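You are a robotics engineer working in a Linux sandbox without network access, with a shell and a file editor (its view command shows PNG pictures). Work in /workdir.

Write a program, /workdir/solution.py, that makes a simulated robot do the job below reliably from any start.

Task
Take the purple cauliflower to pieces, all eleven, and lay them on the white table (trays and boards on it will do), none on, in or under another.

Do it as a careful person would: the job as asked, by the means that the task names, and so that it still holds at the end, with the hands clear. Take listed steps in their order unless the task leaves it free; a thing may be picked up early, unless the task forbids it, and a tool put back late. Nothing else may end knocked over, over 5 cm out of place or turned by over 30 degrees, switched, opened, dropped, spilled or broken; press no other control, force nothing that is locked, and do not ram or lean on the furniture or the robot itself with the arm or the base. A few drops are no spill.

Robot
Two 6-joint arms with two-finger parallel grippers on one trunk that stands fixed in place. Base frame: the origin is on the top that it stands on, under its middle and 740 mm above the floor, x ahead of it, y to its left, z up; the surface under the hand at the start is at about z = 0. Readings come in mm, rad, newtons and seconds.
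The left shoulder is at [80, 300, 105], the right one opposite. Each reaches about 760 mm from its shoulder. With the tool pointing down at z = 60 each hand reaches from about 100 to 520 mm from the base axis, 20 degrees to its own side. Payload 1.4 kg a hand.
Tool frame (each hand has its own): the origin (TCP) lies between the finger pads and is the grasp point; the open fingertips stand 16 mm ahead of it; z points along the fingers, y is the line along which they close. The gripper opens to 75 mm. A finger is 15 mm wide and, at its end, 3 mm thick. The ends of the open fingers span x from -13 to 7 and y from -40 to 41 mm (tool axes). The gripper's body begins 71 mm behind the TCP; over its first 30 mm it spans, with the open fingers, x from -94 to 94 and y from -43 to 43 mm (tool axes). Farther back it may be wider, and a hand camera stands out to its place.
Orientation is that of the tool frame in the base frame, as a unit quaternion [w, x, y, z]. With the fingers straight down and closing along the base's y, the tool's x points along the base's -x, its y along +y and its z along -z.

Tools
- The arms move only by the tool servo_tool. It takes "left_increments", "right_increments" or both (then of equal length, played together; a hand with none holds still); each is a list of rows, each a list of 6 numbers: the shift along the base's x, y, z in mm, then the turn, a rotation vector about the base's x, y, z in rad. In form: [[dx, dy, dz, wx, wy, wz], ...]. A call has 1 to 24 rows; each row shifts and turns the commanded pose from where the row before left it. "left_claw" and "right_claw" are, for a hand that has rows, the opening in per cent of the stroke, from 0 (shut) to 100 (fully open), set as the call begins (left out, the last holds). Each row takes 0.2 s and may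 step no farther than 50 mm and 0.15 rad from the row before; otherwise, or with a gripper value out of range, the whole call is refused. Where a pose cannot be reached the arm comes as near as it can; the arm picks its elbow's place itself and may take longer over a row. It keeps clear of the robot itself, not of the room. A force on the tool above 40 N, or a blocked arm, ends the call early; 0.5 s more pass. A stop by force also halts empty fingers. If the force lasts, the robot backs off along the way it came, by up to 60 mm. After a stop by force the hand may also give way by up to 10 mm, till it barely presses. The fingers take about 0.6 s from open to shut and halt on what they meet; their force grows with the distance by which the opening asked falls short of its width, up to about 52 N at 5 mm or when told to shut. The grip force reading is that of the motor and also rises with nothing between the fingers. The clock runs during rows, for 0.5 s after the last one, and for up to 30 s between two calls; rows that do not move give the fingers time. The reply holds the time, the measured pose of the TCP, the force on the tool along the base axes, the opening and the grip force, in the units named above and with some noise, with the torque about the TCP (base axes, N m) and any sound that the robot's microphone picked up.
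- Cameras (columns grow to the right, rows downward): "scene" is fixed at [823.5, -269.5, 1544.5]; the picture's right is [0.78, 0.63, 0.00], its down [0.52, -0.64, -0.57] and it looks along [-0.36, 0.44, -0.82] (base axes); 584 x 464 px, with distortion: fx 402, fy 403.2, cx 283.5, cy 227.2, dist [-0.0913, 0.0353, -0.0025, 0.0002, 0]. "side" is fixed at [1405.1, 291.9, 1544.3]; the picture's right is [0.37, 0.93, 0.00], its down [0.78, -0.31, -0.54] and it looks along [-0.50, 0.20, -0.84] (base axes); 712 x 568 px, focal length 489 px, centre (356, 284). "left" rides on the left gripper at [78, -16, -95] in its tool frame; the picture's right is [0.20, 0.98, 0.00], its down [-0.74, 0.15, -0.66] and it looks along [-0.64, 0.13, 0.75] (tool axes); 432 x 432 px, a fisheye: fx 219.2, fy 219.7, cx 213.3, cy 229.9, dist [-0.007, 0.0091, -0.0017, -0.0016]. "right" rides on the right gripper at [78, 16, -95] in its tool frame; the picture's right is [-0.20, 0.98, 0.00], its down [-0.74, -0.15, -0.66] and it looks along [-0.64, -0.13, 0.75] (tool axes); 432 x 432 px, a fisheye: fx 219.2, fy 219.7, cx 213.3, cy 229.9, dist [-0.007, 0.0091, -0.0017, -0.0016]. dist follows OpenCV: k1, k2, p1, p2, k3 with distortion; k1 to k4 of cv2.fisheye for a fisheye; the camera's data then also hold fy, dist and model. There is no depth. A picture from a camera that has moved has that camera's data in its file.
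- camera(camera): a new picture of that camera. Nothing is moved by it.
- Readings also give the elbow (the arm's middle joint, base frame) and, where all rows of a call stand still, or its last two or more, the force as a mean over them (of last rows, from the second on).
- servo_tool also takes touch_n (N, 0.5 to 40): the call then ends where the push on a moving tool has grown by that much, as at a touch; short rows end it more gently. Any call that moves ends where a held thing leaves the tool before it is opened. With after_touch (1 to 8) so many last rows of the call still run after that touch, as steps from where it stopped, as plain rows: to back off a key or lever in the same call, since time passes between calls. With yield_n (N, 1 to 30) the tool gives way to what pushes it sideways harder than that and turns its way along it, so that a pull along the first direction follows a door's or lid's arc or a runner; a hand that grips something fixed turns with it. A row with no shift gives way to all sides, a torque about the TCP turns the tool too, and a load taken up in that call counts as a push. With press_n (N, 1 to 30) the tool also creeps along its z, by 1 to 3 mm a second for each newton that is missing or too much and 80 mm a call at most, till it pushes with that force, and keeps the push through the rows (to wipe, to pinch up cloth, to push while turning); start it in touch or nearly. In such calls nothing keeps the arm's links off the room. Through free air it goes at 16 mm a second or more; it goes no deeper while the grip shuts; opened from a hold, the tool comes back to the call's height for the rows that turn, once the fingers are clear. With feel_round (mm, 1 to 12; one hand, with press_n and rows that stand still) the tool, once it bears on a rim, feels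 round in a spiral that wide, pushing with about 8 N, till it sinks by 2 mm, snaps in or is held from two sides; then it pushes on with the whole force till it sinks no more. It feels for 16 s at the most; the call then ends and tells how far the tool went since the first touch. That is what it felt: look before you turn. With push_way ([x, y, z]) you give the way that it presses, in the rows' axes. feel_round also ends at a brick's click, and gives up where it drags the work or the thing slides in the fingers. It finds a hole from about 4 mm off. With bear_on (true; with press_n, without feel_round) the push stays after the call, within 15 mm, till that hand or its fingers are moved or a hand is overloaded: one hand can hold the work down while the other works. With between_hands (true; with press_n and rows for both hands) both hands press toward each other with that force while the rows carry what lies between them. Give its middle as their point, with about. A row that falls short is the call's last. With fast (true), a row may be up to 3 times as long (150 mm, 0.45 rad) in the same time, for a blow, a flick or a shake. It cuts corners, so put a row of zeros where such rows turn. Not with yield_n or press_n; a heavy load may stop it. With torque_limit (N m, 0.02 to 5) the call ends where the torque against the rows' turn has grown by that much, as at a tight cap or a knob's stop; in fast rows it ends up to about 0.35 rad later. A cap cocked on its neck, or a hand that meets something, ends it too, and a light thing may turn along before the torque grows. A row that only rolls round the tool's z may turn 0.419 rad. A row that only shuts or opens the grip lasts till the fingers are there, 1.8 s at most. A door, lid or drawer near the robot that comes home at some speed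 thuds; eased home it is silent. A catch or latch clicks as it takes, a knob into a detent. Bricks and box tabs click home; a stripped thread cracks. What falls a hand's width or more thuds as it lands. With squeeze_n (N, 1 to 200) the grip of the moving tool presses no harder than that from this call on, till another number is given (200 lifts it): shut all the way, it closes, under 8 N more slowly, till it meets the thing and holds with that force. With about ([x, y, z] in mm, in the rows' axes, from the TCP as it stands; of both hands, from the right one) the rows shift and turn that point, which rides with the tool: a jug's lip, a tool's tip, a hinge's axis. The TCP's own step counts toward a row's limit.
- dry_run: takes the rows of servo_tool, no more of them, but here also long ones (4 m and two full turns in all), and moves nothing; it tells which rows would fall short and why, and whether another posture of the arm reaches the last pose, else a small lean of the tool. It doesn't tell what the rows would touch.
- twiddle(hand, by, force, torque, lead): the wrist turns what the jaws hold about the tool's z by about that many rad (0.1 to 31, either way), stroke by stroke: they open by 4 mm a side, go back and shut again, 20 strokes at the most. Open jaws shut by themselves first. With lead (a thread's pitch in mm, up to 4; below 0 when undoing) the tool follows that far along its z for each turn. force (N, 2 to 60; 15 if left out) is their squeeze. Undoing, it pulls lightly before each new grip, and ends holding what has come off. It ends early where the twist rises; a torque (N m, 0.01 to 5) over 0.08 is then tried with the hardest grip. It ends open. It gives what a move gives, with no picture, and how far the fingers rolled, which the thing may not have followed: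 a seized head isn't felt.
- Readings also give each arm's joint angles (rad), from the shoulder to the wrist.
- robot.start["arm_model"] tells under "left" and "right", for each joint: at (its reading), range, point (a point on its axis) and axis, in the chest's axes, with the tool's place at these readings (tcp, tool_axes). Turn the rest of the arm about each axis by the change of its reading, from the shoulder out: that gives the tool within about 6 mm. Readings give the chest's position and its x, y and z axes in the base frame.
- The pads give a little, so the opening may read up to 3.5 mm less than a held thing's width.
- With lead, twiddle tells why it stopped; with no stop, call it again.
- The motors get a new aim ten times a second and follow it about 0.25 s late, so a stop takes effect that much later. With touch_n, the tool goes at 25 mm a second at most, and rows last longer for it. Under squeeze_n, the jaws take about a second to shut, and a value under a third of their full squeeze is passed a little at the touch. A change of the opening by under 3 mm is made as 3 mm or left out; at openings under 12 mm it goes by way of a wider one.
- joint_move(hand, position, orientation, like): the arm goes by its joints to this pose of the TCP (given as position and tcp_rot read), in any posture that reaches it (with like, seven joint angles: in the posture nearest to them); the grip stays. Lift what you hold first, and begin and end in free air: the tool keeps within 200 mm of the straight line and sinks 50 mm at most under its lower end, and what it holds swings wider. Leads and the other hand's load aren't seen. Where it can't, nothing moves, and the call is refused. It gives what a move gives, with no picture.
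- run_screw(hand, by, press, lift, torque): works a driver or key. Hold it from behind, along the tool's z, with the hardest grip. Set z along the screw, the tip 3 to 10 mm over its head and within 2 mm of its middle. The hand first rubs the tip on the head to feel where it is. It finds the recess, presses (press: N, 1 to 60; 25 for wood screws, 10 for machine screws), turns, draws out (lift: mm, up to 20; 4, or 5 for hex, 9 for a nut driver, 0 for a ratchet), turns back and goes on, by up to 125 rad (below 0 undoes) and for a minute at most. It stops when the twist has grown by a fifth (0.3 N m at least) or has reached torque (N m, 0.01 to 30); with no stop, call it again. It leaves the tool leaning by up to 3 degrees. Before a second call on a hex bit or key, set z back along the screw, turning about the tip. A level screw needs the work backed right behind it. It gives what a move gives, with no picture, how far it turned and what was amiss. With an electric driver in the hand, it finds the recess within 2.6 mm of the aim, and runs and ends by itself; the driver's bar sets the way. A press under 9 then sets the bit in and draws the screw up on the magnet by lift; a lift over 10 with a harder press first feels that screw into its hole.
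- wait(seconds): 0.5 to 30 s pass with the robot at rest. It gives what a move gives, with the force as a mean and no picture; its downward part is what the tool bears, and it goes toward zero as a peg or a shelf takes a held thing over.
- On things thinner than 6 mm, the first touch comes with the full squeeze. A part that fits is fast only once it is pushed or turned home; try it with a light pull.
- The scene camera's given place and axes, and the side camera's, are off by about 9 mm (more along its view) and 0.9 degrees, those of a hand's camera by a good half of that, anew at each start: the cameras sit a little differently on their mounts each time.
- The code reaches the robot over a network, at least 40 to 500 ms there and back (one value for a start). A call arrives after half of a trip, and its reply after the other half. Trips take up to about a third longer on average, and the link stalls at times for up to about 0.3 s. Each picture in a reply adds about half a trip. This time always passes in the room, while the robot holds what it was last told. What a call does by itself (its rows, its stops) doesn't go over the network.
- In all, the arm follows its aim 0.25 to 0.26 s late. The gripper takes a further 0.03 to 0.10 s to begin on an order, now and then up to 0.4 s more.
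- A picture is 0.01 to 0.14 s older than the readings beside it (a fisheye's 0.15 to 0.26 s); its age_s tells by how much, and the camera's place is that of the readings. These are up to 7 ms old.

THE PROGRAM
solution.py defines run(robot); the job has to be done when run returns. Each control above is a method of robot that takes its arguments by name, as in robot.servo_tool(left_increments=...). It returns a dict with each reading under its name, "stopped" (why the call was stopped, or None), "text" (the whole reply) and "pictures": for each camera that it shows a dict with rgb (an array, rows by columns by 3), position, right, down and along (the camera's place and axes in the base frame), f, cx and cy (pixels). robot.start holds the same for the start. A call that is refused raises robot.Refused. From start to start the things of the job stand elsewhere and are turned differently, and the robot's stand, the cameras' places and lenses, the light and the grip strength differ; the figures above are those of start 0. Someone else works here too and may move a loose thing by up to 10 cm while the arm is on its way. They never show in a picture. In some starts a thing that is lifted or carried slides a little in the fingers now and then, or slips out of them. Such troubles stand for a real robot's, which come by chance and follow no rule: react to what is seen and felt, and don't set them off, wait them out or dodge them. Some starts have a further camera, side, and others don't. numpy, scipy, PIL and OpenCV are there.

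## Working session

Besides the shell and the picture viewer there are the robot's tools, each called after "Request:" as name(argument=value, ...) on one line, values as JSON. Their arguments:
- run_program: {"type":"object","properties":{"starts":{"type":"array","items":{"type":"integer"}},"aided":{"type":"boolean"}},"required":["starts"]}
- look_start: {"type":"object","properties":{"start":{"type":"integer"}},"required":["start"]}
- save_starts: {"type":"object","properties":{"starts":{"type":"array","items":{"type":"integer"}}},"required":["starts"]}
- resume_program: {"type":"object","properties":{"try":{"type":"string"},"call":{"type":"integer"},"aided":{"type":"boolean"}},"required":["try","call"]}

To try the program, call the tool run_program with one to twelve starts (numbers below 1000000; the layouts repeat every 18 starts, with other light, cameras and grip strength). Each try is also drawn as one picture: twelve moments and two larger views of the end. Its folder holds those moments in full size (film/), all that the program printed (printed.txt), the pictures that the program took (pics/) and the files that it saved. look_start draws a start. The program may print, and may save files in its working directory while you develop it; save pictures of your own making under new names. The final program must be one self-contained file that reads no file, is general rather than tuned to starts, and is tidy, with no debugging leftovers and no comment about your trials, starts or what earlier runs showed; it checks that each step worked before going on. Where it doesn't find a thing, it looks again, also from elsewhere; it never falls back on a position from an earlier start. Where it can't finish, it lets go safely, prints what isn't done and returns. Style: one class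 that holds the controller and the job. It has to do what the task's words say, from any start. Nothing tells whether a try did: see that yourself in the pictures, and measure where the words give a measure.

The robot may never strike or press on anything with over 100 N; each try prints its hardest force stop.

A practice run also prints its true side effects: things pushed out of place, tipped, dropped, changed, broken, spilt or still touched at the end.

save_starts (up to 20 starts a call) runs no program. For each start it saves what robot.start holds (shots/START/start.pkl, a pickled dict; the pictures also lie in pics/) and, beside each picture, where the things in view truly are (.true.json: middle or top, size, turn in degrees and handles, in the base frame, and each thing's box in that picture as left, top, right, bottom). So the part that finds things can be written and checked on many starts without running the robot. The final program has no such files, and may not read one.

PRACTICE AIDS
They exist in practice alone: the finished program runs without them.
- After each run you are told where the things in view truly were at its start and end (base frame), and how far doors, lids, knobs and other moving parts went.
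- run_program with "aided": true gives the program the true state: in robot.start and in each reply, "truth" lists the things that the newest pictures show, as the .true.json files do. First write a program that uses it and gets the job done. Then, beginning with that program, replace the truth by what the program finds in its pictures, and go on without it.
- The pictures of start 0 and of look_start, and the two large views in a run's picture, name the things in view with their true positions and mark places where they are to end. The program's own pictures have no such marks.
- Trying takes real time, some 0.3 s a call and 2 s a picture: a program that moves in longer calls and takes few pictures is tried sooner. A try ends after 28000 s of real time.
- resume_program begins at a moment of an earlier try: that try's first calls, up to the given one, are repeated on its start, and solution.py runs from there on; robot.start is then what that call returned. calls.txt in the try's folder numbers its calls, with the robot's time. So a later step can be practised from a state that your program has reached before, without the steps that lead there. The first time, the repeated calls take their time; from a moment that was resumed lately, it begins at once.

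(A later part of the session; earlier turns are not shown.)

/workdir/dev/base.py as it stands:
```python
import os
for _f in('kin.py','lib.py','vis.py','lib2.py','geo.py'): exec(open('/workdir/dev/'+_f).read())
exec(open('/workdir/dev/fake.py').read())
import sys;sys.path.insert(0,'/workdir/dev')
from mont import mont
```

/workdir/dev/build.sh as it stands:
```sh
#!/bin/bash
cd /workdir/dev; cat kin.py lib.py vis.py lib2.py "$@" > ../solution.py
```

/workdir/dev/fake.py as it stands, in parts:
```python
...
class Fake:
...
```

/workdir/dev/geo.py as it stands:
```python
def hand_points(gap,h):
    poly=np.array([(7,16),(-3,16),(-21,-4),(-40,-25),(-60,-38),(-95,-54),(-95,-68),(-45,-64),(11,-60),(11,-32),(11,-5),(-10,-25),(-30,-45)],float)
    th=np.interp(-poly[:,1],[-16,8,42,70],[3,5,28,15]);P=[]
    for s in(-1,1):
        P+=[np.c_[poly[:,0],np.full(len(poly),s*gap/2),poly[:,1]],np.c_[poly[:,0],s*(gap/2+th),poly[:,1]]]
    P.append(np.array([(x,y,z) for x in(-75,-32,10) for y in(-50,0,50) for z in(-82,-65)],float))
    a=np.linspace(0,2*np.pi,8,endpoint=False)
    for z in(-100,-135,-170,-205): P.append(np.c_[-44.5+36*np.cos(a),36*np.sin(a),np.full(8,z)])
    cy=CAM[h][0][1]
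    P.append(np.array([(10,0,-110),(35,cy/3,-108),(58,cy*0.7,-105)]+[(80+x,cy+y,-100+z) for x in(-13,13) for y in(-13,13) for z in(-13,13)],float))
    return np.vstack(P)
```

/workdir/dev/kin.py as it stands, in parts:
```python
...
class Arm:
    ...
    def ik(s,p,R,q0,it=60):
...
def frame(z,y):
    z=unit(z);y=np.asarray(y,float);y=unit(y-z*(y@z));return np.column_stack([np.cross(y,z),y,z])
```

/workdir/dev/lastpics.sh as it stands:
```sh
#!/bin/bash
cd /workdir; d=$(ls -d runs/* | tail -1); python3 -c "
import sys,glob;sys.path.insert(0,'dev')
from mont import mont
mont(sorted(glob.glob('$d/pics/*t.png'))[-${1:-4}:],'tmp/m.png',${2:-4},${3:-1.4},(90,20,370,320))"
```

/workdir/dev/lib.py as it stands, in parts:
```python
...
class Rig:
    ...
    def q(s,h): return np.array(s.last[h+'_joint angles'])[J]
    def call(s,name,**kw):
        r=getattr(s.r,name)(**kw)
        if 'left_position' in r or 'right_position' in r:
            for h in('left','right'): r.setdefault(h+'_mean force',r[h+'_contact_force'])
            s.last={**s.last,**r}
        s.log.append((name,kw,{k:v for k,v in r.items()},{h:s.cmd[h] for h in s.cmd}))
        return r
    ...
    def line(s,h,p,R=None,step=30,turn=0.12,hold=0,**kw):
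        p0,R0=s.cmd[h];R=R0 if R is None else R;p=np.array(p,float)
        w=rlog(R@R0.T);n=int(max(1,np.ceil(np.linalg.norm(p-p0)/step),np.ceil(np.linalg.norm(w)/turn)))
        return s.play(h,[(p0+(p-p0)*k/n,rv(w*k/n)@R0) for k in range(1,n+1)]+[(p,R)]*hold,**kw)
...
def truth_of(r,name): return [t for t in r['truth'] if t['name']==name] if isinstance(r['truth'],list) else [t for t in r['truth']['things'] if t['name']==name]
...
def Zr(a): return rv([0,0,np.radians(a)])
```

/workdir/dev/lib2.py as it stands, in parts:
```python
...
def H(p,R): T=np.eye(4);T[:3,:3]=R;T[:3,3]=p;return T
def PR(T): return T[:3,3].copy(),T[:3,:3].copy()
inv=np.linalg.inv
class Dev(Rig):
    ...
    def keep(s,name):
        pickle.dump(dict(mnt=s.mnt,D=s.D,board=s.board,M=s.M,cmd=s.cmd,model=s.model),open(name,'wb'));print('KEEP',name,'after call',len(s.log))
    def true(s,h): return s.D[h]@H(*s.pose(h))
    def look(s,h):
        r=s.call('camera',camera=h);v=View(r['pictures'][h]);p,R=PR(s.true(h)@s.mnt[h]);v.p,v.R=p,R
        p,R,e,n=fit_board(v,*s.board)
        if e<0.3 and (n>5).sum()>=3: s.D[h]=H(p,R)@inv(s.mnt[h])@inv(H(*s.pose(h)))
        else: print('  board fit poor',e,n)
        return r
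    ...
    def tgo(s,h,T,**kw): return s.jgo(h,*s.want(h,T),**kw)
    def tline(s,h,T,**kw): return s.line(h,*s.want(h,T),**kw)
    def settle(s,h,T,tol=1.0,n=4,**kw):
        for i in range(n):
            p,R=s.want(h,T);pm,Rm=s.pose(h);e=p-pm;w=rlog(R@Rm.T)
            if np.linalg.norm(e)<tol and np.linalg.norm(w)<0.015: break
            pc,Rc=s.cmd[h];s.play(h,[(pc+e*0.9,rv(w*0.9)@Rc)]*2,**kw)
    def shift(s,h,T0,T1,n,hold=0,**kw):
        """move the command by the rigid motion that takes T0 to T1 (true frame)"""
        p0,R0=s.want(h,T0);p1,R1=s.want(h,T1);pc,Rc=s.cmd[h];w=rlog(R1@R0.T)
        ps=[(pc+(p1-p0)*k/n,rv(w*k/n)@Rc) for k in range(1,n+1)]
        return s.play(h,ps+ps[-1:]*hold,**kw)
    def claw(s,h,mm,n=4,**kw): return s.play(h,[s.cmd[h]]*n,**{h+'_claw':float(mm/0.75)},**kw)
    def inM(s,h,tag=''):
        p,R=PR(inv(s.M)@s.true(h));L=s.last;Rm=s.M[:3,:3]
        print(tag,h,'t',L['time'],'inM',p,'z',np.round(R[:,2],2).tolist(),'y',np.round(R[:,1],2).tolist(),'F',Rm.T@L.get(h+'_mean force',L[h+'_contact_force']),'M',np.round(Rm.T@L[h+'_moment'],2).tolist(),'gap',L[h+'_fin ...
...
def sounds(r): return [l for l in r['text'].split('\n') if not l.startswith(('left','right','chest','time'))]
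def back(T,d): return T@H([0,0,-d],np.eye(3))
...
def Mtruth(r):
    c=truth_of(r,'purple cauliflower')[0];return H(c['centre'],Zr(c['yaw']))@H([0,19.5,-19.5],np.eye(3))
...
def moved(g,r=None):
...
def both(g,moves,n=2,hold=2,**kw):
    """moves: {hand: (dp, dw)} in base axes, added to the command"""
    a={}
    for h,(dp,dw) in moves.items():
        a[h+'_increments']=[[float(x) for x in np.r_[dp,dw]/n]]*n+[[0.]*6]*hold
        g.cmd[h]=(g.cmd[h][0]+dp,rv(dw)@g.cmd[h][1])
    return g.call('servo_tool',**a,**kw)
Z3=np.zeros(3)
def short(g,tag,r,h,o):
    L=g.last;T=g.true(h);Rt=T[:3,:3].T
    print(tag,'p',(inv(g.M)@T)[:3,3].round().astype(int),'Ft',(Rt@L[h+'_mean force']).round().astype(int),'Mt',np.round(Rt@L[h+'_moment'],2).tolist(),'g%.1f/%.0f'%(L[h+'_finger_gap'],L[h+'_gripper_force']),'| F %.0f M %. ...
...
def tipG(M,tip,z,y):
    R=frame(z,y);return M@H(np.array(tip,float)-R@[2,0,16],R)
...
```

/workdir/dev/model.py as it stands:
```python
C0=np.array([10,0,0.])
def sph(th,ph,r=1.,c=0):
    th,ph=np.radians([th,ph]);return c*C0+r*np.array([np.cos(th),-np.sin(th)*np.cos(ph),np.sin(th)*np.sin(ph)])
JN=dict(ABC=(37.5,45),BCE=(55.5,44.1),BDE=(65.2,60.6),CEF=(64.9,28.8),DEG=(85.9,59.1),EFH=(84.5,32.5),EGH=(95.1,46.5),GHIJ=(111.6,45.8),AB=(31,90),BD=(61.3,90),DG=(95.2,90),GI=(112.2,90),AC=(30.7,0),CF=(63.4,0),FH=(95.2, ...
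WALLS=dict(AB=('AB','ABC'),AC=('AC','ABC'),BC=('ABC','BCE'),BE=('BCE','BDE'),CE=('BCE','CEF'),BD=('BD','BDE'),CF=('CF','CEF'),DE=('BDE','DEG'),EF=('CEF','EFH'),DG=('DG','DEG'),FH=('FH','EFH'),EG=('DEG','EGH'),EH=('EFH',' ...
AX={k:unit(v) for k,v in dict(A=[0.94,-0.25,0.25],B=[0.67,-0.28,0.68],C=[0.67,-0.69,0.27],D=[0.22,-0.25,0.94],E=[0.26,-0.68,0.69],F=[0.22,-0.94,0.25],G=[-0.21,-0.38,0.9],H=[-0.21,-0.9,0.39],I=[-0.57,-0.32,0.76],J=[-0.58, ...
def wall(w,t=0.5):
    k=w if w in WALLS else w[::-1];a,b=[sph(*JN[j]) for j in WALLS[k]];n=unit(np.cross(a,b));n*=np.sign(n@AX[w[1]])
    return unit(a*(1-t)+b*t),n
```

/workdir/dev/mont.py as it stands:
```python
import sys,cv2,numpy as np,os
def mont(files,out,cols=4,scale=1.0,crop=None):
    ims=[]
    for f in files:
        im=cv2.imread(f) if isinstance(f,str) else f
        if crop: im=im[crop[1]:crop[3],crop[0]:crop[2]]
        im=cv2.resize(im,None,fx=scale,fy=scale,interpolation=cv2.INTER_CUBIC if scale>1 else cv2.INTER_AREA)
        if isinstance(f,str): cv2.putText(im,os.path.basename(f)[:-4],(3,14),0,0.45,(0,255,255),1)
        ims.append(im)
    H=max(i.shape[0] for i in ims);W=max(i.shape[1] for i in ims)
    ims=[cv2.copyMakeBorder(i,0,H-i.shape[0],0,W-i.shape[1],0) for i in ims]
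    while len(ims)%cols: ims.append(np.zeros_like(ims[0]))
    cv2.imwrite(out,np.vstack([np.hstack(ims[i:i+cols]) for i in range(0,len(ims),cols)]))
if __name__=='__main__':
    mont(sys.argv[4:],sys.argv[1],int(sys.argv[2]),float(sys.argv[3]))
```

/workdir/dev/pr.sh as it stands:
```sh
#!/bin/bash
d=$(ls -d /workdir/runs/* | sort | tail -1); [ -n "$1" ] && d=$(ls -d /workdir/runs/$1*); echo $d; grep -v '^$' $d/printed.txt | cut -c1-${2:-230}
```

```bash
cd /workdir; for r in 012 013 014 015 017 018 019; do dev/pr.sh $r 170 | (head -1; tail -7); done
```

```text
/workdir/runs/012_start4
twist 9 41 | l p[ 70. -23.  60.] F[3. 3. 3.] M[-0.49, 0.1, -0.3] g32.3/20 | r p[-50.3 -18.1  21.9] F[-6. -1.  5.] M[0.0, -0.04, -0.01] g19.4/46 heard: pop
twist 10 44 | l p[ 69.4 -22.8  61.2] F[4. 3. 4.] M[-0.72, 0.09, -0.42] g32.0/23 | r p[-50.7 -18.6  21.7] F[-7. -1.  8.] M[-0.0, -0.11, 0.06] g19.0/45 
twist 11 48 | l p[ 68.7 -22.4  63. ] F[5. 4. 5.] M[-0.75, 0.15, -0.48] g32.0/24 | r p[-51.6 -19.4  21.7] F[-9. -1.  8.] M[0.05, -0.12, 0.03] g18.4/61 
   core [  0. -26.  22.] 94.0 7 10 odd: [([51, -27, 53], 93.0, 27)]
twist 12 52 | l p[ 68.2 -22.6  64.9] F[5. 3. 5.] M[-0.8, 0.12, -0.56] g32.3/24 | r p[-51.8 -19.9  21.6] F[-10.  -1.   9.] M[-0.01, -0.13, 0.08] g18.0/59 
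twist 13 56 | l p[ 67.6 -23.1  66.8] F[6. 4. 6.] M[-0.88, 0.09, -0.61] g32.3/25 | r p[-52.2 -20.6  22.1] F[-10.  -2.  10.] M[-0.03, -0.19, 0.17] g18.0/58 
   core [  0. -27.  24.] 96.0 9 10 odd: [([51, -26, 57], 94.0, 36)]
/workdir/runs/013_start4
open 0 | l p[ 67.4 -20.8  59.8] F[-1. -1.  1.] M[0.01, -0.05, 0.0] g39.8/1 | r p[-49.8 -11.   18.5] F[-1.  1.  1.] M[-0.12, 0.01, 0.01] g20.4/53 taken
   core [  1. -20.  20.] 87.0 1 10 odd: []
  shut | l p[ 67.3 -20.5  59.6] F[ 2. -0.  3.] M[-0.03, 0.01, -0.01] g33.0/9 | r p[-49.8 -11.   18.5] F[-2.  0.  1.] M[-0.1, 0.0, 0.03] g20.4/53 
open -6 | l p[ 66.8 -21.6  56.6] F[ 0. -0.  1.] M[-0.18, -0.11, 0.18] g39.8/0 | r p[-50.2 -11.1  18.4] F[-1.  0.  1.] M[-0.21, -0.05, -0.17] g20.1/52 taken
   core [  1. -20.  20.] 87.0 1 10 odd: []
  shut | l p[ 66.  -21.9  55.8] F[11.  1. 13.] M[-0.15, -0.06, 0.12] g37.7/6 | r p[-50.9 -11.3  18.5] F[-5.  1.  6.] M[-0.23, -0.01, -0.1] g20.1/52 
KEEP /workdir/dev/s_B2.pkl after call 18
/workdir/runs/014_start4
twist 8 -35 | l p[ 61.5 -23.5  62.1] F[ 0. -0.  7.] M[0.89, -0.12, 0.68] g27.9/38 | r p[-51.  -14.1  18. ] F[-1.  3.  2.] M[-0.68, 0.0, -0.44] g20.1/52 
   core [  0. -24.  18.] 85.0 1 10 odd: []
twist 9 -37 | l p[ 61.4 -23.9  62.3] F[ 0. -2.  7.] M[1.21, 0.05, 0.93] g27.9/38 | r p[-51.1 -14.6  18. ] F[-1.  4.  2.] M[-0.9, 0.2, -0.61] g20.1/52 
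twist 10 -41 | l p[ 61.2 -25.7  63. ] F[ 0. -2.  8.] M[1.29, 0.13, 1.02] g28.2/39 | r p[-50.9 -15.2  18. ] F[-1.  4.  4.] M[-0.96, 0.27, -0.77] g20.7/55 
twist 11 -44 | l p[ 60.6 -28.6  63.6] F[-1. -3.  6.] M[1.41, 0.19, 1.28] g28.2/39 | r p[-51.6 -18.5  18.1] F[0. 4. 2.] M[-1.14, 0.35, -0.94] g21.4/60 
   core [ -1. -31.  20.] 81.0 7 10 odd: []
   core [ -1. -31.  20.] 81.0 8 10 odd: []
/workdir/runs/015_start4
   core [  7. -25.  20.] 86.0 2 10 odd: []
pull 3 | l p[ 78.6 -28.7  60.9] F[-6.  2. -5.] M[-0.39, 0.02, 0.28] g27.2/33 | r p[-42.4 -15.5  19.8] F[ 7. -2.  1.] M[0.38, -0.02, -0.33] g21.1/45 
pull 4 | l p[ 83.5 -30.2  64.6] F[-6.  1. -6.] M[-0.24, -0.0, 0.35] g27.2/32 | r p[-39.2 -16.7  23.6] F[ 7. -1.  2.] M[0.23, -0.15, -0.36] g20.1/40 
pull 5 | l p[ 87.  -31.5  68.4] F[-7.  1. -7.] M[-0.2, -0.01, 0.35] g27.2/32 | r p[-37.4 -17.3  27.1] F[ 8. -1.  3.] M[0.25, -0.17, -0.38] g20.1/38 
   core [ 19. -26.  30.] 88.0 7 10 odd: []
pull 6 | l p[101.2 -31.1  72.2] F[-1.  0. -3.] M[-0.06, 0.01, -0.03] g26.5/35 | r p[-49.2 -12.6  16.2] F[1. 0. 6.] M[0.01, 0.03, 0.04] g0.0/0 stopped in row 4 (right hand
   core [ 36. -23.  26.] 85.0 11 10 odd: []
/workdir/runs/017_start2
pull | l p[ 66.5 -23.8  74.1] F[-11.   3.  -9.] M[-0.26, -0.09, 0.15] g29.8/22 | r p[-55.1  -8.   17.1] F[11. -2.  6.] M[0.35, -0.04, -0.27] g21.0/54 
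pull 0 | l p[ 67.  -25.   79.2] F[-14.   3. -11.] M[-0.23, -0.06, 0.16] g29.8/21 | r p[-55.8  -8.   20.1] F[14. -3.  8.] M[0.41, -0.13, -0.27] g20.8/53 
pull 1 | l p[ 92.5 -25.7  79.5] F[-4.  1. -4.] M[0.0, -0.01, 0.04] g0.0/43 | r p[-59.7  -8.3  21.8] F[12. -1. 14.] M[0.14, 0.67, 0.03] g20.6/52 stopped in row 4 (left han
   core [  0. -19.  26.] 118.0 5 10 odd: []
/workdir/runs/018_start2
pull 0 | l p[ 70.2 -24.3  76.5] F[-14.   3. -12.] M[-0.29, -0.19, 0.12] g22.2/47 | r p[-54.1  -7.9  21.6] F[14. -2.  9.] M[0.45, -0.2, -0.29] g20.8/54 
pull 1 | l p[ 71.2 -24.6  80.2] F[-17.   3. -14.] M[-0.34, -0.21, 0.21] g22.2/47 | r p[-55.3  -7.1  24.2] F[17. -3. 10.] M[0.52, -0.21, -0.35] g20.8/53 
pull 2 | l p[ 74.5 -24.7  90.7] F[-18.   3. -14.] M[-0.2, -0.08, 0.08] g20.2/50 | r p[-57.8  -7.2  25.6] F[19. -3. 12.] M[0.33, -0.27, -0.32] g20.8/53 
   core [  3. -21.  44.] 117.0 10 10 odd: []
pull 3 | l p[ 75.5 -25.3  92.4] F[-21.   3. -15.] M[-0.26, -0.08, 0.15] g20.2/50 | r p[-59.6  -7.   26.9] F[20. -2. 17.] M[0.4, 0.27, -0.45] g20.6/52 
pull 4 | l p[113.5 -28.7  86. ] F[ 0. -0. -4.] M[0.0, 0.04, 0.03] g20.2/50 | r p[-66.5  -7.1  30.7] F[15.  0. 26.] M[0.1, 0.42, 0.03] g0.0/39 stopped in row 4 (right hand
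   core [ 49. -30.  30.] 118.0 17 10 odd: []
/workdir/runs/019_start2
   core [ -6. -18.  20.] 119.0 0 10 odd: []
open 25 | l p[ 74.9 -45.3  59.7] F[ 4. -2.  3.] M[0.03, 0.04, 0.02] g24.8/0 | r p[-56.2 -10.3  17.1] F[-4.  1.  3.] M[-0.04, 0.02, 0.17] g21.2/42 stops so far: 1, the har
   core [ -6. -18.  20.] 119.0 0 10 odd: []
open 30 | l p[ 75.  -46.2  59.5] F[ 4. -3.  3.] M[0.08, 0.05, -0.06] g29.6/0 | r p[-56.2 -10.1  17.2] F[-4.  1.  3.] M[-0.05, 0.01, 0.23] g21.2/41 stops so far: 1, the ha
   core [ -5. -17.  20.] 120.0 0 10 odd: []
open 36 | l p[ 75.3 -47.2  59.4] F[ 4. -3.  4.] M[0.06, 0.1, -0.03] g35.6/0 | r p[-56.2  -9.9  17.2] F[-4.  1.  3.] M[-0.03, -0.03, 0.21] g21.2/41 stops so far: 1, the ha
   core [ -6. -15.  20.] 121.0 0 10 odd: []
```

```bash
cd /workdir; for r in 020 021; do dev/pr.sh $r 170 | (head -1; tail -24); done
```

```text
/workdir/runs/020_start4
E 5 [ 28.9 -60.1  42.4] [ 0.2 -0.5  1. ] 
E 6 [ 29.3 -60.3  40.4] [ 0.9 -1.8  6.4] 
E 7 [ 29.5 -60.7  38.9] [ 1.6 -1.9  9.7] 
E 8 [ 29.6 -61.2  38.1] [ 1.9 -1.6 12.1] 
E 9 [ 29.7 -60.7  37.6] [ 2.1 -1.3 14.1] 
E 10 [ 29.9 -61.2  37.1] [ 1.7 -1.6 16.2] 
E 11 [ 29.8 -61.3  36.5] [ 1.4 -1.2 17.9] 
E 12 [ 29.9 -61.7  36. ] [ 1.6 -1.  20.1] 
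E 13 [ 30.2 -61.9  35.4] [ 1.4 -0.6 21.9] 
E 14 [ 30.  -62.1  34.7] [ 1.2 -0.5 24. ] 
E 15 [ 29.7 -62.4  33.6] [ 0.6  0.1 25.2] 
   core [ -5. -12.  20.] 94.0 0 10 odd: []
B 0 [ 59.9 -20.3  66.7] [-0.   0.3  1.8] 
B 1 [ 59.9 -19.9  66.2] [-1.3 -0.2  7.3] 
B 2 [ 59.9 -19.8  65.7] [-1.  -0.3 12.5] 
B 3 [ 60.  -20.1  65.2] [-1.2 -0.  15.9] 
B 4 [ 60.3 -20.2  64.8] [-1.1  0.4 18.5] 
B 5 [ 60.3 -20.3  64.5] [-0.9  0.3 21.4] 
B 6 [ 60.5 -20.1  64. ] [-0.   0.9 24. ] 
B 7 [ 62.  -20.1  62.7] [ 0.3  1.1 26.6] 
B 8 [ 62.1 -20.   60.8] [ 0.6  0.9 29.2] 
B 9 [ 61.7 -20.3  59.7] [ 1.1  1.1 31.1] 
B 10 [ 61.6 -20.6  59.4] [ 1.3  1.7 34.3] 
   core [ -0. -20.  20.] 93.0 0 10 odd: []
/workdir/runs/021_start2
pull | l p[ 66.1 -22.7  77. ] F[-14.   2.  -8.] M[-0.19, -0.14, 0.13] g22.2/48 | r p[-60.6  -7.4  29.5] F[13. -1.  6.] M[0.29, -0.15, -0.33] g20.8/54 
pull 0 | l p[ 66.8 -22.3  80.9] F[-16.   2.  -9.] M[-0.22, -0.18, 0.06] g22.0/47 | r p[-61.4  -7.2  32.4] F[16. -1.  7.] M[0.37, -0.21, -0.33] g20.8/54 
pull 1 | l p[ 67.4 -23.   86.2] F[-20.   3. -10.] M[-0.3, -0.16, 0.2] g22.2/47 | r p[-62.7  -5.2  36.5] F[19. -2.  9.] M[0.43, -0.23, -0.36] g20.8/53 
pull 2 | l p[ 68.4 -23.1  91.9] F[-23.   3. -11.] M[-0.31, -0.11, 0.18] g22.0/47 | r p[-63.8  -4.5  40.9] F[22. -3. 10.] M[0.37, -0.22, -0.36] g20.8/54 
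   core [ -2. -16.  56.] 116.0 7 10 odd: []
pull 3 | l p[ 96.2 -22.   86.9] F[-10.   1.  -4.] M[-0.02, -0.04, 0.05] g0.0/43 | r p[-94.1  -7.2  13.3] F[11. -1.  5.] M[0.0, 0.03, 0.03] g0.0/39 stopped in row 4 (left 
   core [ -8. -16.  20.] 135.0 0 10 odd: []
```

```bash
cd /workdir; cat > dev/e18.py <<'EOF'
def run(robot):
    g=Dev(robot,'/workdir/dev/s2_noB.pkl');h='left';o='right'
    M0=H(g.board[0]+[0,0,6],g.board[1])@H([-20.6,37.4,0],np.eye(3));W=M0@H([98,-40,0],np.eye(3))
    g.line(o,g.cmd[o][0]+[0,0,8])
    for k in range(3):
        r=g.call('camera',camera=o);M=Mtruth(r);print((inv(M0)@M)[:3,3],truth_of(r,'purple cauliflower')[0])
        T=W@inv(M);T[2,3]=0;p,R=PR(T@H(*g.cmd[o]));g.line(o,p,R,step=10,hold=2)
    g.line(o,g.cmd[o][0]-[0,0,22],hold=2)
    r=g.call('camera',camera=o);M=g.M=Mtruth(r);print((inv(M0)@M)[:3,3],truth_of(r,'purple cauliflower')[0],r[o+'_mean force'] if o+'_mean force' in r else '')
    G=tipG(M,[70,-12,33],[0,0,-1],[0,-1,0])
    if g.arm[h].ik(*PR(G),g.q(h))[1]>1: G=tipG(M,[70,-12,33],[0,0,-1],[0,1,0])
    g.line(h,[300,200,140]);g.tgo(h,back(G,70),left_claw=0);g.look(h);g.settle(h,back(G,70),n=2)
    g.shift(h,back(G,70),back(G,12),5,hold=2);g.look(h);g.settle(h,back(G,12))
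    g.keep('/workdir/dev/s2_over.pkl')
    for k in range(24):
        r=both(g,{h:(np.array([0,0,-4.]),Z3),o:(np.array([0,0,-2.]),Z3)})
        print(k,(inv(M)@g.true(h)@[2,0,16,1])[:3],M[:3,:3].T@r[h+'_mean force'],M[:3,:3].T@r[o+'_mean force'],' '.join(sounds(r)))
        if k%6==5: moved(g,g.call('camera',camera=h))
        if r['stopped'] or 'pop' in r['text'] or r[h+'_mean force'][2]>36: break
    moved(g,g.look(h))
    print('\n'*2500)
EOF
dev/build.sh model.py e18.py; grep -n "" runs/023_start2/calls.txt | sed -n '66,70p' | cut -c1-150
```

```text
66:66 69.9 s servo_tool
67:67 70.0 s camera
68:68 70.1 s camera
69:69 72.6 s servo_tool
70:70 72.7 s camera
```

Request:
resume_program(try="023_start2", call=68, aided=true)

```text
start 2: the program ran to its end; ended at 95 s after 26 calls; force stops 0; side effects: cf board is still touched; cf core is still touched; floret p4 is still touched; picture: runs/034_start2/film.png
truly, at the start (base frame, mm): white table top [345.0, -31.0, 0.0], turned 90.0 degrees; purple cauliflower middle [202.0, -36.0, 31.0], turned 114.0 degrees; purple floret middle [177.0, 21.0, 30.0], turned 114.0 degrees; purple floret middle [183.0, 11.0, 55.0], turned 114.0 degrees; purple floret middle [193.0, -13.0, 71.0], turned 114.0 degrees; purple floret middle [213.0, 0.0, 56.0], turned 114.0 degrees; purple floret middle [228.0, 3.0, 32.0], turned 114.0 degrees; purple floret middle [210.0, -35.0, 67.0], turned 114.0 degrees; purple floret middle [234.0, -23.0, 38.0], turned 114.0 degrees; purple floret middle [213.0, -52.0, 55.0], turned 114.0 degrees; purple floret middle [231.0, -44.0, 35.0], turned 114.0 degrees; yellow parts board middle [210.0, -9.0, 6.0], turned -66.0 degrees; crank knob middle [305.0, -250.0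, -222.0], turned 90.0 degrees; grinding ring middle [310.0, 195.0, -231.0], turned -90.0 degrees; green hopper middle [395.0, -140.0, -220.0], turned -90.0 degrees; bearing wheel middle [220.0, 195.0, -233.0], turned -90.0 degrees
truly, at the end (base frame, mm): white table top [345.0, -31.0, 0.0], turned 90.0 degrees; purple cauliflower middle [205.0, 53.0, 31.0], turned 117.0 degrees; purple floret middle [178.0, 109.0, 30.0], turned 117.0 degrees; purple floret middle [340.0, 188.0, 27.0], turned 179.0 degrees; purple floret middle [205.0, 109.0, 33.0], turned 117.0 degrees; purple floret middle [195.0, 76.0, 71.0], turned 117.0 degrees; purple floret middle [214.0, 90.0, 56.0], turned 117.0 degrees; purple floret middle [230.0, 93.0, 32.0], turned 117.0 degrees; purple floret middle [213.0, 55.0, 67.0], turned 117.0 degrees; purple floret middle [236.0, 68.0, 38.0], turned 117.0 degrees; purple floret middle [217.0, 37.0, 55.0], turned 117.0 degrees; purple floret middle [234.0, 46.0, 35.0], turned 117.0 degrees; yellow parts board middle [211.0, -9.0, 6.0], turned -66.0 degrees; catch drawer middle [235.0, 30.0, -222.0], turned -90.0 degrees; hopper lid middle [305.0, -85.0, -229.0], turned -90.0 degrees; blue parts board middle [305.0, 115.0, -231.0], turned -90.0 degrees
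```

```bash
cd /workdir; dev/pr.sh; dev/lastpics.sh 4 4 1.3
```

```text
/workdir/runs/034_start2
[14.1 -1.6  2.5] {'name': 'purple cauliflower', 'centre': [197.0, -20.0, 34.0], 'size': [92.0, 39.0, 39.0], 'yaw': 119.0, 'tilt': 4, 'foot_top_z': [12.0, 56.0]}
[ 69.1 -25.6   2.5] {'name': 'purple cauliflower', 'centre': [197.0, 39.0, 34.0], 'size': [92.0, 39.0, 39.0], 'yaw': 116.0, 'tilt': 3, 'foot_top_z': [13.0, 55.0]}
[ 70.5 -27.3   2.5] {'name': 'purple cauliflower', 'centre': [198.0, 41.0, 34.0], 'size': [92.0, 39.0, 39.0], 'yaw': 116.0, 'tilt': 3, 'foot_top_z': [13.0, 55.0]}
[ 77.3 -38.2   1.5] {'name': 'purple cauliflower', 'centre': [205.0, 52.0, 33.0], 'size': [92.0, 39.0, 39.0], 'yaw': 117.0, 'tilt': 3, 'foot_top_z': [11.0, 55.0]} 
KEEP /workdir/dev/s2_over.pkl after call 20
0 [79.4 -9.4 47. ] [6.1 0.6 9.8] [-5.4  3.5  8.8] 
1 [79.5 -9.7 46.7] [ 5.5  1.4 12.8] [-6.2  4.5 10. ] 
2 [80.  -8.9 46.1] [ 5.6  1.7 16.8] [-5.6  4.6 13.2] 
3 [80.1 -8.8 45.7] [ 5.5  1.8 20.7] [-4.   3.4 13.9] 
4 [82.2 -9.3 46.3] [ 5.6  0.8 23.3] [-5.6  3.4 17.2] stops so far: 1 stopped in row 4 (right hand): the arm was blocked (hand on something outside); the commanded pose is now the measured one
   core [  1. -20.  18.] 117.0 0 10 odd: [([60, -202, 14], 179.0, 47)]
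```

```bash
cd /workdir; cat > dev/e18.py <<'EOF'
def run(robot):
    g=Dev(robot,'/workdir/dev/s2_over.pkl');h='left';o='right';M=g.M
    g.line(h,g.cmd[h][0]+[0,0,50])
    def G_(t):
        for y in(1,-1):
            G=tipG(M,t,[0,0,-1],[y,0,0]);q,e=g.arm[h].ik(*PR(G),g.arm[h].at)
            if e<1: return G
    G=G_([85,-60,-7]);g.tgo(h,back(G,110));g.tline(h,back(G,40),hold=2);g.look(h);g.settle(h,back(G,40),n=2);g.shift(h,back(G,40),back(G,3),4,hold=2);g.settle(h,back(G,1))
    g.line(o,g.cmd[o][0]+[0,0,14])
    for k in range(14):
        both(g,{h:(M[:3,:3]@[-5.,0,0],Z3)});r=g.call('camera',camera=h)
        b=truth_of(r,'yellow parts board')[0];g.board=(np.array(b['centre']),Zr(b['yaw']+180));M2=Mtruth(r) if truth_of(r,'purple cauliflower') else M
        e=(inv(M2)@H(*g.board)@np.array([[120,37.4-0,0,1],[120,37.4-38,0,1]]).T)[0]
        print(e,r[h+'_contact_force'] if h+'_contact_force' in r else '')
        if e.max()<45 or (inv(M)@g.true(h))[0,3]<46: break
    both(g,{h:(M[:3,:3]@[40.,0,0],Z3)},n=3);g.line(h,g.cmd[h][0]+[0,0,80])
    g.line(o,g.cmd[o][0]+[0,0,-16],hold=2);r=g.look(h);M=g.M=Mtruth(g.call('camera',camera=o))
    print('edge',(inv(M)@H(*g.board)@np.array([[120,37.4-0,0,1],[120,37.4-38,0,1]]).T)[0])
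    G=G_([70,-12,33])
    g.tgo(h,back(G,50),left_claw=0);g.look(h);g.settle(h,back(G,50),n=2)
    g.shift(h,back(G,50),back(G,12),5,hold=2);g.look(h);g.settle(h,back(G,12))
    g.keep('/workdir/dev/s2_over2.pkl')
    for k in range(24):
        r=both(g,{h:(np.array([0,0,-4.]),Z3),o:(np.array([0,0,-1.]),Z3)})
        print(k,(inv(M)@g.true(h)@[2,0,16,1])[:3],M[:3,:3].T@r[h+'_mean force'],M[:3,:3].T@r[o+'_mean force'],' '.join(sounds(r)))
        if k%6==5: moved(g,g.call('camera',camera=h))
        if r['stopped'] or 'pop' in r['text'] or r[h+'_mean force'][2]>36: break
    moved(g,g.look(h))
    print('\n'*2500)
EOF
dev/build.sh model.py e18.py; grep -n "" runs/034_start2/calls.txt | sed -n '86,90p' | cut -c1-150
```

```text
86:86 86.0 s servo_tool
87:87 86.9 s servo_tool
88:88 87.9 s servo_tool
89:89 89.2 s servo_tool
90:90 90.6 s servo_tool
```

Request:
resume_program(try="034_start2", call=88, aided=true)

```text
start 2: the program ran to its end; ended at 145 s after 62 calls; force stops 0; side effects: cf board is still touched; cf core is still touched; floret p1 is still touched; picture: runs/035_start2/film.png
truly, at the start (base frame, mm): white table top [345.0, -31.0, 0.0], turned 90.0 degrees; purple cauliflower middle [202.0, -36.0, 31.0], turned 114.0 degrees; purple floret middle [177.0, 21.0, 30.0], turned 114.0 degrees; purple floret middle [183.0, 11.0, 55.0], turned 114.0 degrees; purple floret middle [193.0, -13.0, 71.0], turned 114.0 degrees; purple floret middle [213.0, 0.0, 56.0], turned 114.0 degrees; purple floret middle [228.0, 3.0, 32.0], turned 114.0 degrees; purple floret middle [210.0, -35.0, 67.0], turned 114.0 degrees; purple floret middle [234.0, -23.0, 38.0], turned 114.0 degrees; purple floret middle [213.0, -52.0, 55.0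], turned 114.0 degrees; purple floret middle [231.0, -44.0, 35.0], turned 114.0 degrees; yellow parts board middle [210.0, -9.0, 6.0], turned -66.0 degrees; crank knob middle [305.0, -250.0, -222.0], turned 90.0 degrees; grinding ring middle [310.0, 195.0, -231.0], turned -90.0 degrees; green hopper middle [395.0, -140.0, -220.0], turned -90.0 degrees; bearing wheel middle [220.0, 195.0, -233.0], turned -90.0 degrees
truly, at the end (base frame, mm): white table top [345.0, -31.0, 0.0], turned 90.0 degrees; purple cauliflower middle [207.0, 54.0, 31.0], turned 117.0 degrees; purple floret middle [179.0, 109.0, 29.0], turned 117.0 degrees; purple floret middle [340.0, 188.0, 27.0], turned 179.0 degrees; purple floret middle [207.0, 109.0, 33.0], turned 117.0 degrees; purple floret middle [196.0, 76.0, 71.0], turned 117.0 degrees; purple floret middle [216.0, 90.0, 56.0], turned 117.0 degrees; purple floret middle [232.0, 93.0, 32.0], turned 117.0 degrees; purple floret middle [215.0, 55.0, 67.0], turned 117.0 degrees; purple floret middle [238.0, 68.0, 39.0], turned 117.0 degrees; purple floret middle [219.0, 38.0, 55.0], turned 117.0 degrees; purple floret middle [236.0, 46.0, 35.0], turned 117.0 degrees; yellow parts board middle [210.0, -9.0, 6.0], turned -66.0 degrees; catch drawer middle [235.0, 30.0, -222.0], turned -90.0 degrees; hopper lid middle [305.0, -85.0, -229.0], turned -90.0 degrees; blue parts board middle [305.0, 115.0, -231.0], turned -90.0 degrees
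```

```bash
cd /workdir; dev/pr.sh; dev/lastpics.sh 4 4 1.3
```

```text
/workdir/runs/035_start2
  board fit poor 0.07138750691972447 [10  0  0 10]
[62.9 61.5] 
[62.9 61.5] 
[62.9 61.5] 
[62.9 61.5] 
[62.9 61.5] 
[62.9 61.5] 
[62.9 61.5] 
[62.9 61.5] 
[63.8 62.4] 
[63.8 62.4] 
[64.7 63.3] 
[64.7 63.3] 
[66.9 65.6] 
[67.8 66.5] 
  board fit poor 0.06489170811892829 [16  0  0 23]
edge [65.5 64.2]
KEEP /workdir/dev/s2_over2.pkl after call 53
0 [ 69.4 -12.2  42.7] [-1.1 -0.3  0.7] [-5.2  2.   9.2] 
1 [ 69.5 -12.4  39.2] [-0.8 -0.4  0.9] [-5.8  1.7 10. ] 
2 [ 70.1 -12.6  37.1] [-0.  -0.2  2.3] [-6.1  2.5  9.8] 
3 [ 70.  -12.4  36.5] [-0.2 -0.8  4.7] [-5.2  3.7 11.6] 
4 [ 70.2 -12.   35.2] [ 0.5 -1.6  9.3] [-4.2  3.6 12.8] 
5 [ 70.2 -11.5  34.7] [ 0.7 -2.5 12.2] [-6.1  3.3 15.3] 
   core [  2. -19.  18.] 117.0 0 10 odd: [([64, -198, 14], 179.0, 47)]
6 [ 70.7 -11.3  35. ] [ 1.4 -2.7 16.4] [-5.3  3.4 15.5] stops so far: 1 stopped in row 4 (right hand): the arm was blocked (hand on something outside); the commanded pose is now the measured one
   core [  2. -19.  18.] 117.0 0 10 odd: [([64, -198, 14], 179.0, 47)]
```

```bash
cd /workdir; cat > dev/e19.py <<'EOF'
def run(robot):
    g=Dev(robot);h='right';M=g.M
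    g.line(h,[380,-280,170])
    R=frame([0,0,-1],[0,1,0]);R=frame([0,0,-1],[0,-1,0])
    G=M@H([-35,-31,21],R)
    g.tgo(h,back(G,95),right_claw=100);g.look(h);g.settle(h,back(G,95),n=2);g.look(h);g.settle(h,back(G,95),n=2)
    g.shift(h,back(G,95),back(G,35),6,hold=2);g.look(h);g.settle(h,back(G,35))
    g.shift(h,back(G,35),G,4,hold=2);g.look(h);g.settle(h,G);g.inM(h)
    g.keep('/workdir/dev/s12_J.pkl')
    for f in(10,16,22,28,34,42,60):
        r=g.claw(h,0,6,squeeze_n=f);short(g,'sq %d'%f,r,h,'left')
        if 'pop' in r['text']: break
    r=g.look(h);moved(g,r);g.M=Mtruth(r);g.inM(h)
    print('\n'*2500)
EOF
dev/build.sh model.py e19.py
```

```text
(no output)
```

Request:
run_program(starts=[12], aided=true)

```text
start 12: the program crashed; ended at 1 s after 1 calls; force stops 0; side effects: none; picture: runs/036_start12/film.png
truly, at the start (base frame, mm): white table top [331.0, 45.0, 0.0], turned -180.0 degrees; purple cauliflower middle [360.0, -97.0, 31.0], turned -171.0 degrees; purple floret middle [299.0, -107.0, 30.0], turned -171.0 degrees; purple floret middle [310.0, -104.0, 55.0], turned -171.0 degrees; purple floret middle [307.0, -81.0, 33.0], turned -171.0 degrees; purple floret middle [335.0, -101.0, 71.0], turned -171.0 degrees; purple floret middle [328.0, -78.0, 56.0], turned -171.0 degrees; purple floret middle [330.0, -62.0, 32.0], turned -171.0 degrees; purple floret middle [361.0, -90.0, 67.0], turned -171.0 degrees; purple floret middle [356.0, -63.0, 38.0], turned -171.0 degrees; purple floret middle [379.0, -91.0, 55.0], turned -171.0 degrees; purple floret middle [376.0, -72.0, 35.0], turned -171.0 degrees; yellow parts board middle [337.0, -83.0, 6.0], turned 9.0 degrees; green hopper middle [440.0, 95.0, -220.0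], turned 0.0 degrees; crank middle [466.0, -90.0, -228.0], turned 0.0 degrees; catch drawer middle [270.0, -65.0, -222.0], turned 0.0 degrees
truly, at the end (base frame, mm): white table top [331.0, 45.0, 0.0], turned -180.0 degrees; purple cauliflower middle [360.0, -97.0, 31.0], turned -171.0 degrees; purple floret middle [299.0, -107.0, 30.0], turned -171.0 degrees; purple floret middle [310.0, -104.0, 55.0], turned -171.0 degrees; purple floret middle [307.0, -81.0, 33.0], turned -171.0 degrees; purple floret middle [335.0, -101.0, 71.0], turned -171.0 degrees; purple floret middle [328.0, -78.0, 56.0], turned -171.0 degrees; purple floret middle [330.0, -62.0, 32.0], turned -171.0 degrees; purple floret middle [361.0, -90.0, 67.0], turned -171.0 degrees; purple floret middle [356.0, -63.0, 38.0], turned -171.0 degrees; purple floret middle [379.0, -91.0, 55.0], turned -171.0 degrees; purple floret middle [376.0, -72.0, 35.0], turned -171.0 degrees; yellow parts board middle [337.0, -83.0, 6.0], turned 9.0 degrees; green hopper middle [440.0, 95.0, -220.0], turned 0.0 degrees; crank middle [466.0, -90.0, -228.0], turned 0.0 degrees
Traceback (most recent call last):
  File "solution.py", line 317, in run
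    g.tgo(h,back(G,95),right_claw=100);g.look(h);g.settle(h,back(G,95),n=2);g.look(h);g.settle(h,back(G,95),n=2)
    ~~~~~^^^^^^^^^^^^^^^^^^^^^^^^^^^^^
  File "solution.py", line 225, in tgo
    def tgo(s,h,T,**kw): return s.jgo(h,*s.want(h,T),**kw)
                                ~~~~~^^^^^^^^^^^^^^^^^^^^^
  File "solution.py", line 82, in jgo
    if e>1: raise RuntimeError('unreachable %s %s %s'%(h,p,e))
            ^^^^^^^^^^^^^^^^^^^^^^^^^^^^^^^^^^^^^^^^^^^^^^^^^^
RuntimeError: unreachable right [392.9 -80.6 128. ] 19.976269582197208
```

```bash
cd /workdir; dev/pr.sh; dev/lastpics.sh 4 4 1.3
```

```text
/workdir/runs/036_start12
Traceback (most recent call last):
  File "solution.py", line 317, in run
    g.tgo(h,back(G,95),right_claw=100);g.look(h);g.settle(h,back(G,95),n=2);g.look(h);g.settle(h,back(G,95),n=2)
    ~~~~~^^^^^^^^^^^^^^^^^^^^^^^^^^^^^
  File "solution.py", line 225, in tgo
    def tgo(s,h,T,**kw): return s.jgo(h,*s.want(h,T),**kw)
                                ~~~~~^^^^^^^^^^^^^^^^^^^^^
  File "solution.py", line 82, in jgo
    if e>1: raise RuntimeError('unreachable %s %s %s'%(h,p,e))
            ^^^^^^^^^^^^^^^^^^^^^^^^^^^^^^^^^^^^^^^^^^^^^^^^^^
RuntimeError: unreachable right [392.9 -80.6 128. ] 19.976269582197208
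```

```bash
cd /workdir; sed -i 's/R=frame(\[0,0,-1\],\[0,1,0\]);R=frame(\[0,0,-1\],\[0,-1,0\])/R=frame([-0.2,0,-1],[0,-1,0])/; s/\[-35,-31,21\]/[-33,-31,21]/' dev/e19.py; dev/build.sh model.py e19.py; cat > dev/t2.py <<'EOF'
exec(open('/workdir/dev/base.py').read())
g=Dev(Fake(12));M=g.M;G=M@H([-33,-31,21],frame([-0.2,0,-1],[0,-1,0]))
for d in(95,0):
    q,e=g.arm['right'].ik(*PR(back(G,d)),g.arm['right'].at);print(np.degrees(q),e)
EOF
python3 dev/t2.py
```

```text
[34.  23.5 74.9 71.3 94.8 24.6] 0.001296362220588271
[32.9 29.  88.2 52.5 94.6 23.5] 0.0023861609229404875
```

Request:
run_program(starts=[12], aided=true)

```text
start 12: the program ran to its end; ended at 33 s after 25 calls; force stops 0; side effects: cf board is still touched; cf core is still touched; floret p9 is still touched; picture: runs/037_start12/film.png
truly, at the start (base frame, mm): white table top [331.0, 45.0, 0.0], turned -180.0 degrees; purple cauliflower middle [360.0, -97.0, 31.0], turned -171.0 degrees; purple floret middle [299.0, -107.0, 30.0], turned -171.0 degrees; purple floret middle [310.0, -104.0, 55.0], turned -171.0 degrees; purple floret middle [307.0, -81.0, 33.0], turned -171.0 degrees; purple floret middle [335.0, -101.0, 71.0], turned -171.0 degrees; purple floret middle [328.0, -78.0, 56.0], turned -171.0 degrees; purple floret middle [330.0, -62.0, 32.0], turned -171.0 degrees; purple floret middle [361.0, -90.0, 67.0], turned -171.0 degrees; purple floret middle [356.0, -63.0, 38.0], turned -171.0 degrees; purple floret middle [379.0, -91.0, 55.0], turned -171.0 degrees; purple floret middle [376.0, -72.0, 35.0], turned -171.0 degrees; yellow parts board middle [337.0, -83.0, 6.0], turned 9.0 degrees; green hopper middle [440.0, 95.0, -220.0], turned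 0.0 degrees; crank middle [466.0, -90.0, -228.0], turned 0.0 degrees; catch drawer middle [270.0, -65.0, -222.0], turned 0.0 degrees
truly, at the end (base frame, mm): white table top [331.0, 45.0, 0.0], turned -180.0 degrees; purple cauliflower middle [355.0, -92.0, 32.0], turned -149.0 degrees; purple floret middle [302.0, -124.0, 30.0], turned -149.0 degrees; purple floret middle [310.0, -117.0, 56.0], turned -149.0 degrees; purple floret middle [300.0, -97.0, 33.0], turned -149.0 degrees; purple floret middle [333.0, -104.0, 71.0], turned -149.0 degrees; purple floret middle [318.0, -86.0, 56.0], turned -149.0 degrees; purple floret middle [314.0, -71.0, 32.0], turned -149.0 degrees; purple floret middle [353.0, -84.0, 67.0], turned -149.0 degrees; purple floret middle [338.0, -62.0, 38.0], turned -149.0 degrees; purple floret middle [370.0, -79.0, 55.0], turned -149.0 degrees; purple floret middle [360.0, -63.0, 35.0], turned -149.0 degrees; yellow parts board middle [337.0, -83.0, 6.0], turned 9.0 degrees; crank middle [466.0, -90.0, -228.0], turned 0.0 degrees; hopper lid middle [385.0, 5.0, -229.0], turned 0.0 degrees; catch drawer middle [270.0, -65.0, -222.0], turned 0.0 degrees
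```

```bash
cd /workdir; dev/pr.sh; dev/lastpics.sh 4 4 1.3
```

```text
/workdir/runs/037_start12
  board fit poor 0.07718787381564365 [ 0  8  4 26]
 right t 17.1 inM [-33.  -31.   20.3] z [-0.2, -0.0, -0.98] y [-0.0, -1.0, 0.0] F [ 1.  -0.6  0. ] M [0.0, -0.04, -0.01] gap 74.9 gf 0.1
KEEP /workdir/dev/s12_J.pkl after call 17
sq 10 p [-34 -30  19] Ft [ 0  0 -2] Mt [-0.05, 0.16, 0.01] g24.7/10 | F 0 M 0.03 g74.9 
sq 16 p [-34 -30  19] Ft [-1  0 -3] Mt [-0.04, 0.17, -0.03] g24.3/14 | F 0 M 0.03 g74.9 
sq 22 p [-34 -30  19] Ft [-1  0 -3] Mt [-0.04, 0.17, -0.0] g23.9/21 | F 0 M 0.03 g74.9 
sq 28 p [-34 -30  19] Ft [-1  0 -3] Mt [-0.01, 0.09, 0.03] g23.9/26 | F 0 M 0.05 g74.9 
sq 34 p [-34 -30  19] Ft [-1  0 -3] Mt [-0.06, 0.15, -0.01] g23.6/32 | F 0 M 0.02 g74.9 
sq 42 p [-34 -30  19] Ft [-1  0 -3] Mt [-0.03, 0.2, -0.01] g23.6/32 | F 0 M 0.03 g74.9 
sq 60 p [-34 -30  19] Ft [-1  0 -3] Mt [-0.0, 0.07, -0.02] g23.6/54 | F 0 M 0.02 g74.9 
  board fit poor 0.08202095873174703 [ 0 10  1 26]
   core [  4. -26.  20.] -149.0 1 10 odd: []
 right t 32.7 inM [-36.9  -9.   18.5] z [-0.18, 0.07, -0.98] y [-0.37, -0.93, 0.01] F [-0.3  0.1  3. ] M [-0.03, -0.07, 0.02] gap 23.6 gf 53.5
```

```bash
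cd /workdir; dev/pr.sh 012 170 | head -20; cat dev/e8.py | head -30; ls runs/012_start4/pics runs/022_start2/pics | grep png | tr '\n' ' '; python3 -c "
import sys,glob;sys.path.insert(0,'dev')
from mont import mont
mont(sorted(glob.glob('runs/012_start4/pics/*t.png'))[:4]+sorted(glob.glob('runs/022_start2/pics/*t.png'))[:4],'tmp/m.png',4,1.9,(120,90,320,300))"
```

```text
/workdir/runs/012_start4
pull | l p[ 68.  -24.3  57.4] F[0. 0. 2.] M[-0.08, -0.03, 0.07] g30.6/22 | r p[-50.3 -12.   18.3] F[-2.  0.  3.] M[-0.02, 0.03, -0.1] g20.4/53 
twist 0 1 | l p[ 68.4 -24.5  57.6] F[0. 1. 1.] M[-0.47, -0.02, -0.12] g30.6/22 | r p[-50.  -12.1  18.6] F[-2. -1.  3.] M[0.18, -0.1, -0.12] g20.4/52 
twist 1 5 | l p[ 69.4 -24.7  58. ] F[1. 1. 0.] M[-0.51, -0.06, -0.16] g30.6/23 | r p[-49.1 -12.5  19.3] F[-2. -0.  2.] M[0.12, -0.09, -0.04] g20.1/52 
twist 2 9 | l p[ 70.5 -24.6  57.5] F[2. 3. 1.] M[-0.6, -0.01, -0.2] g30.9/23 | r p[-49.  -12.7  19.5] F[-2. -1.  2.] M[0.21, -0.1, -0.03] g20.1/52 
   core [  2. -22.  20.] 87.0 3 10 odd: []
twist 3 14 | l p[ 70.8 -24.3  57.4] F[2. 3. 2.] M[-0.65, -0.02, -0.2] g31.3/25 | r p[-49.  -12.9  19.7] F[-2. -1.  2.] M[0.19, -0.09, -0.07] g20.1/52 
twist 4 18 | l p[ 71.  -24.1  57.1] F[4. 4. 3.] M[-0.76, -0.03, -0.23] g31.3/28 | r p[-48.9 -13.4  19.7] F[-3. -1.  4.] M[0.25, -0.09, -0.02] g20.1/51 
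twist 5 22 | l p[ 71.5 -22.8  56.6] F[4. 3. 2.] M[-0.78, -0.0, -0.32] g31.6/28 | r p[-49.  -13.6  19.8] F[-4. -1.  4.] M[0.24, -0.05, 0.0] g20.1/51 
   core [  2. -23.  22.] 88.0 4 10 odd: []
twist 6 27 | l p[ 71.8 -21.7  56.4] F[4. 4. 3.] M[-0.71, 0.04, -0.39] g32.0/26 | r p[-49.  -13.9  19.8] F[-4. -2.  4.] M[0.24, -0.07, 0.07] g20.1/52 
twist 7 29 | l p[ 71.7 -22.3  57.2] F[4. 5. 3.] M[-1.07, -0.1, -0.59] g32.3/27 | r p[-49.  -14.4  20.6] F[-6. -2.  7.] M[0.32, -0.05, 0.03] g20.1/52 
twist 8 31 | l p[ 71.3 -23.   58.7] F[5. 6. 5.] M[-1.38, -0.35, -0.68] g32.6/30 | r p[-49.7 -15.5  22.4] F[-8. -2.  9.] M[0.53, 0.02, 0.0] g20.1/50 
   core [  2. -25.  24.] 90.0 7 10 odd: []
twist 9 41 | l p[ 70. -23.  60.] F[3. 3. 3.] M[-0.49, 0.1, -0.3] g32.3/20 | r p[-50.3 -18.1  21.9] F[-6. -1.  5.] M[0.0, -0.04, -0.01] g19.4/46 heard: pop
twist 10 44 | l p[ 69.4 -22.8  61.2] F[4. 3. 4.] M[-0.72, 0.09, -0.42] g32.0/23 | r p[-50.7 -18.6  21.7] F[-7. -1.  8.] M[-0.0, -0.11, 0.06] g19.0/45 
twist 11 48 | l p[ 68.7 -22.4  63. ] F[5. 4. 5.] M[-0.75, 0.15, -0.48] g32.0/24 | r p[-51.6 -19.4  21.7] F[-9. -1.  8.] M[0.05, -0.12, 0.03] g18.4/61 
   core [  0. -26.  22.] 94.0 7 10 odd: [([51, -27, 53], 93.0, 27)]
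twist 12 52 | l p[ 68.2 -22.6  64.9] F[5. 3. 5.] M[-0.8, 0.12, -0.56] g32.3/24 | r p[-51.8 -19.9  21.6] F[-10.  -1.   9.] M[-0.01, -0.13, 0.08] g18.0/59 
twist 13 56 | l p[ 67.6 -23.1  66.8] F[6. 4. 6.] M[-0.88, 0.09, -0.61] g32.3/25 | r p[-52.2 -20.6  22.1] F[-10.  -2.  10.] M[-0.03, -0.19, 0.17] g18.0/58 
def run(robot):
    g=Dev(robot,'/workdir/dev/s2_B.pkl');M=g.M
    h='left'
    u=-g.true(h)[:3,2]
    r=both(g,{'left':(u*8,Z3)});brief(g,'pull',r);R0=g.pose(h)[1]
    for k in range(20):
        r=both(g,{'left':(Z3,u*0.06)});brief(g,'twist %d %.0f'%(k,np.degrees(rlog(g.pose(h)[1]@R0.T)@u)),r)
        if k%3==2: moved(g,g.call('camera',camera='left'))
        if r['stopped'] or r['left_finger_gap']<8 or 'pop' in r['text']: break
    moved(g,g.call('camera',camera='left'));g.call('camera',camera='right')
    g.keep('/workdir/dev/s2_pop.pkl')
    print('\n'*2500)
050_right.png 057_left.png 062_left.png 067_left.png 072_left.png 076_left.png 047_right.png 053_left.png 057_left.png 062_left.png 064_left.png 065_right.png 
```

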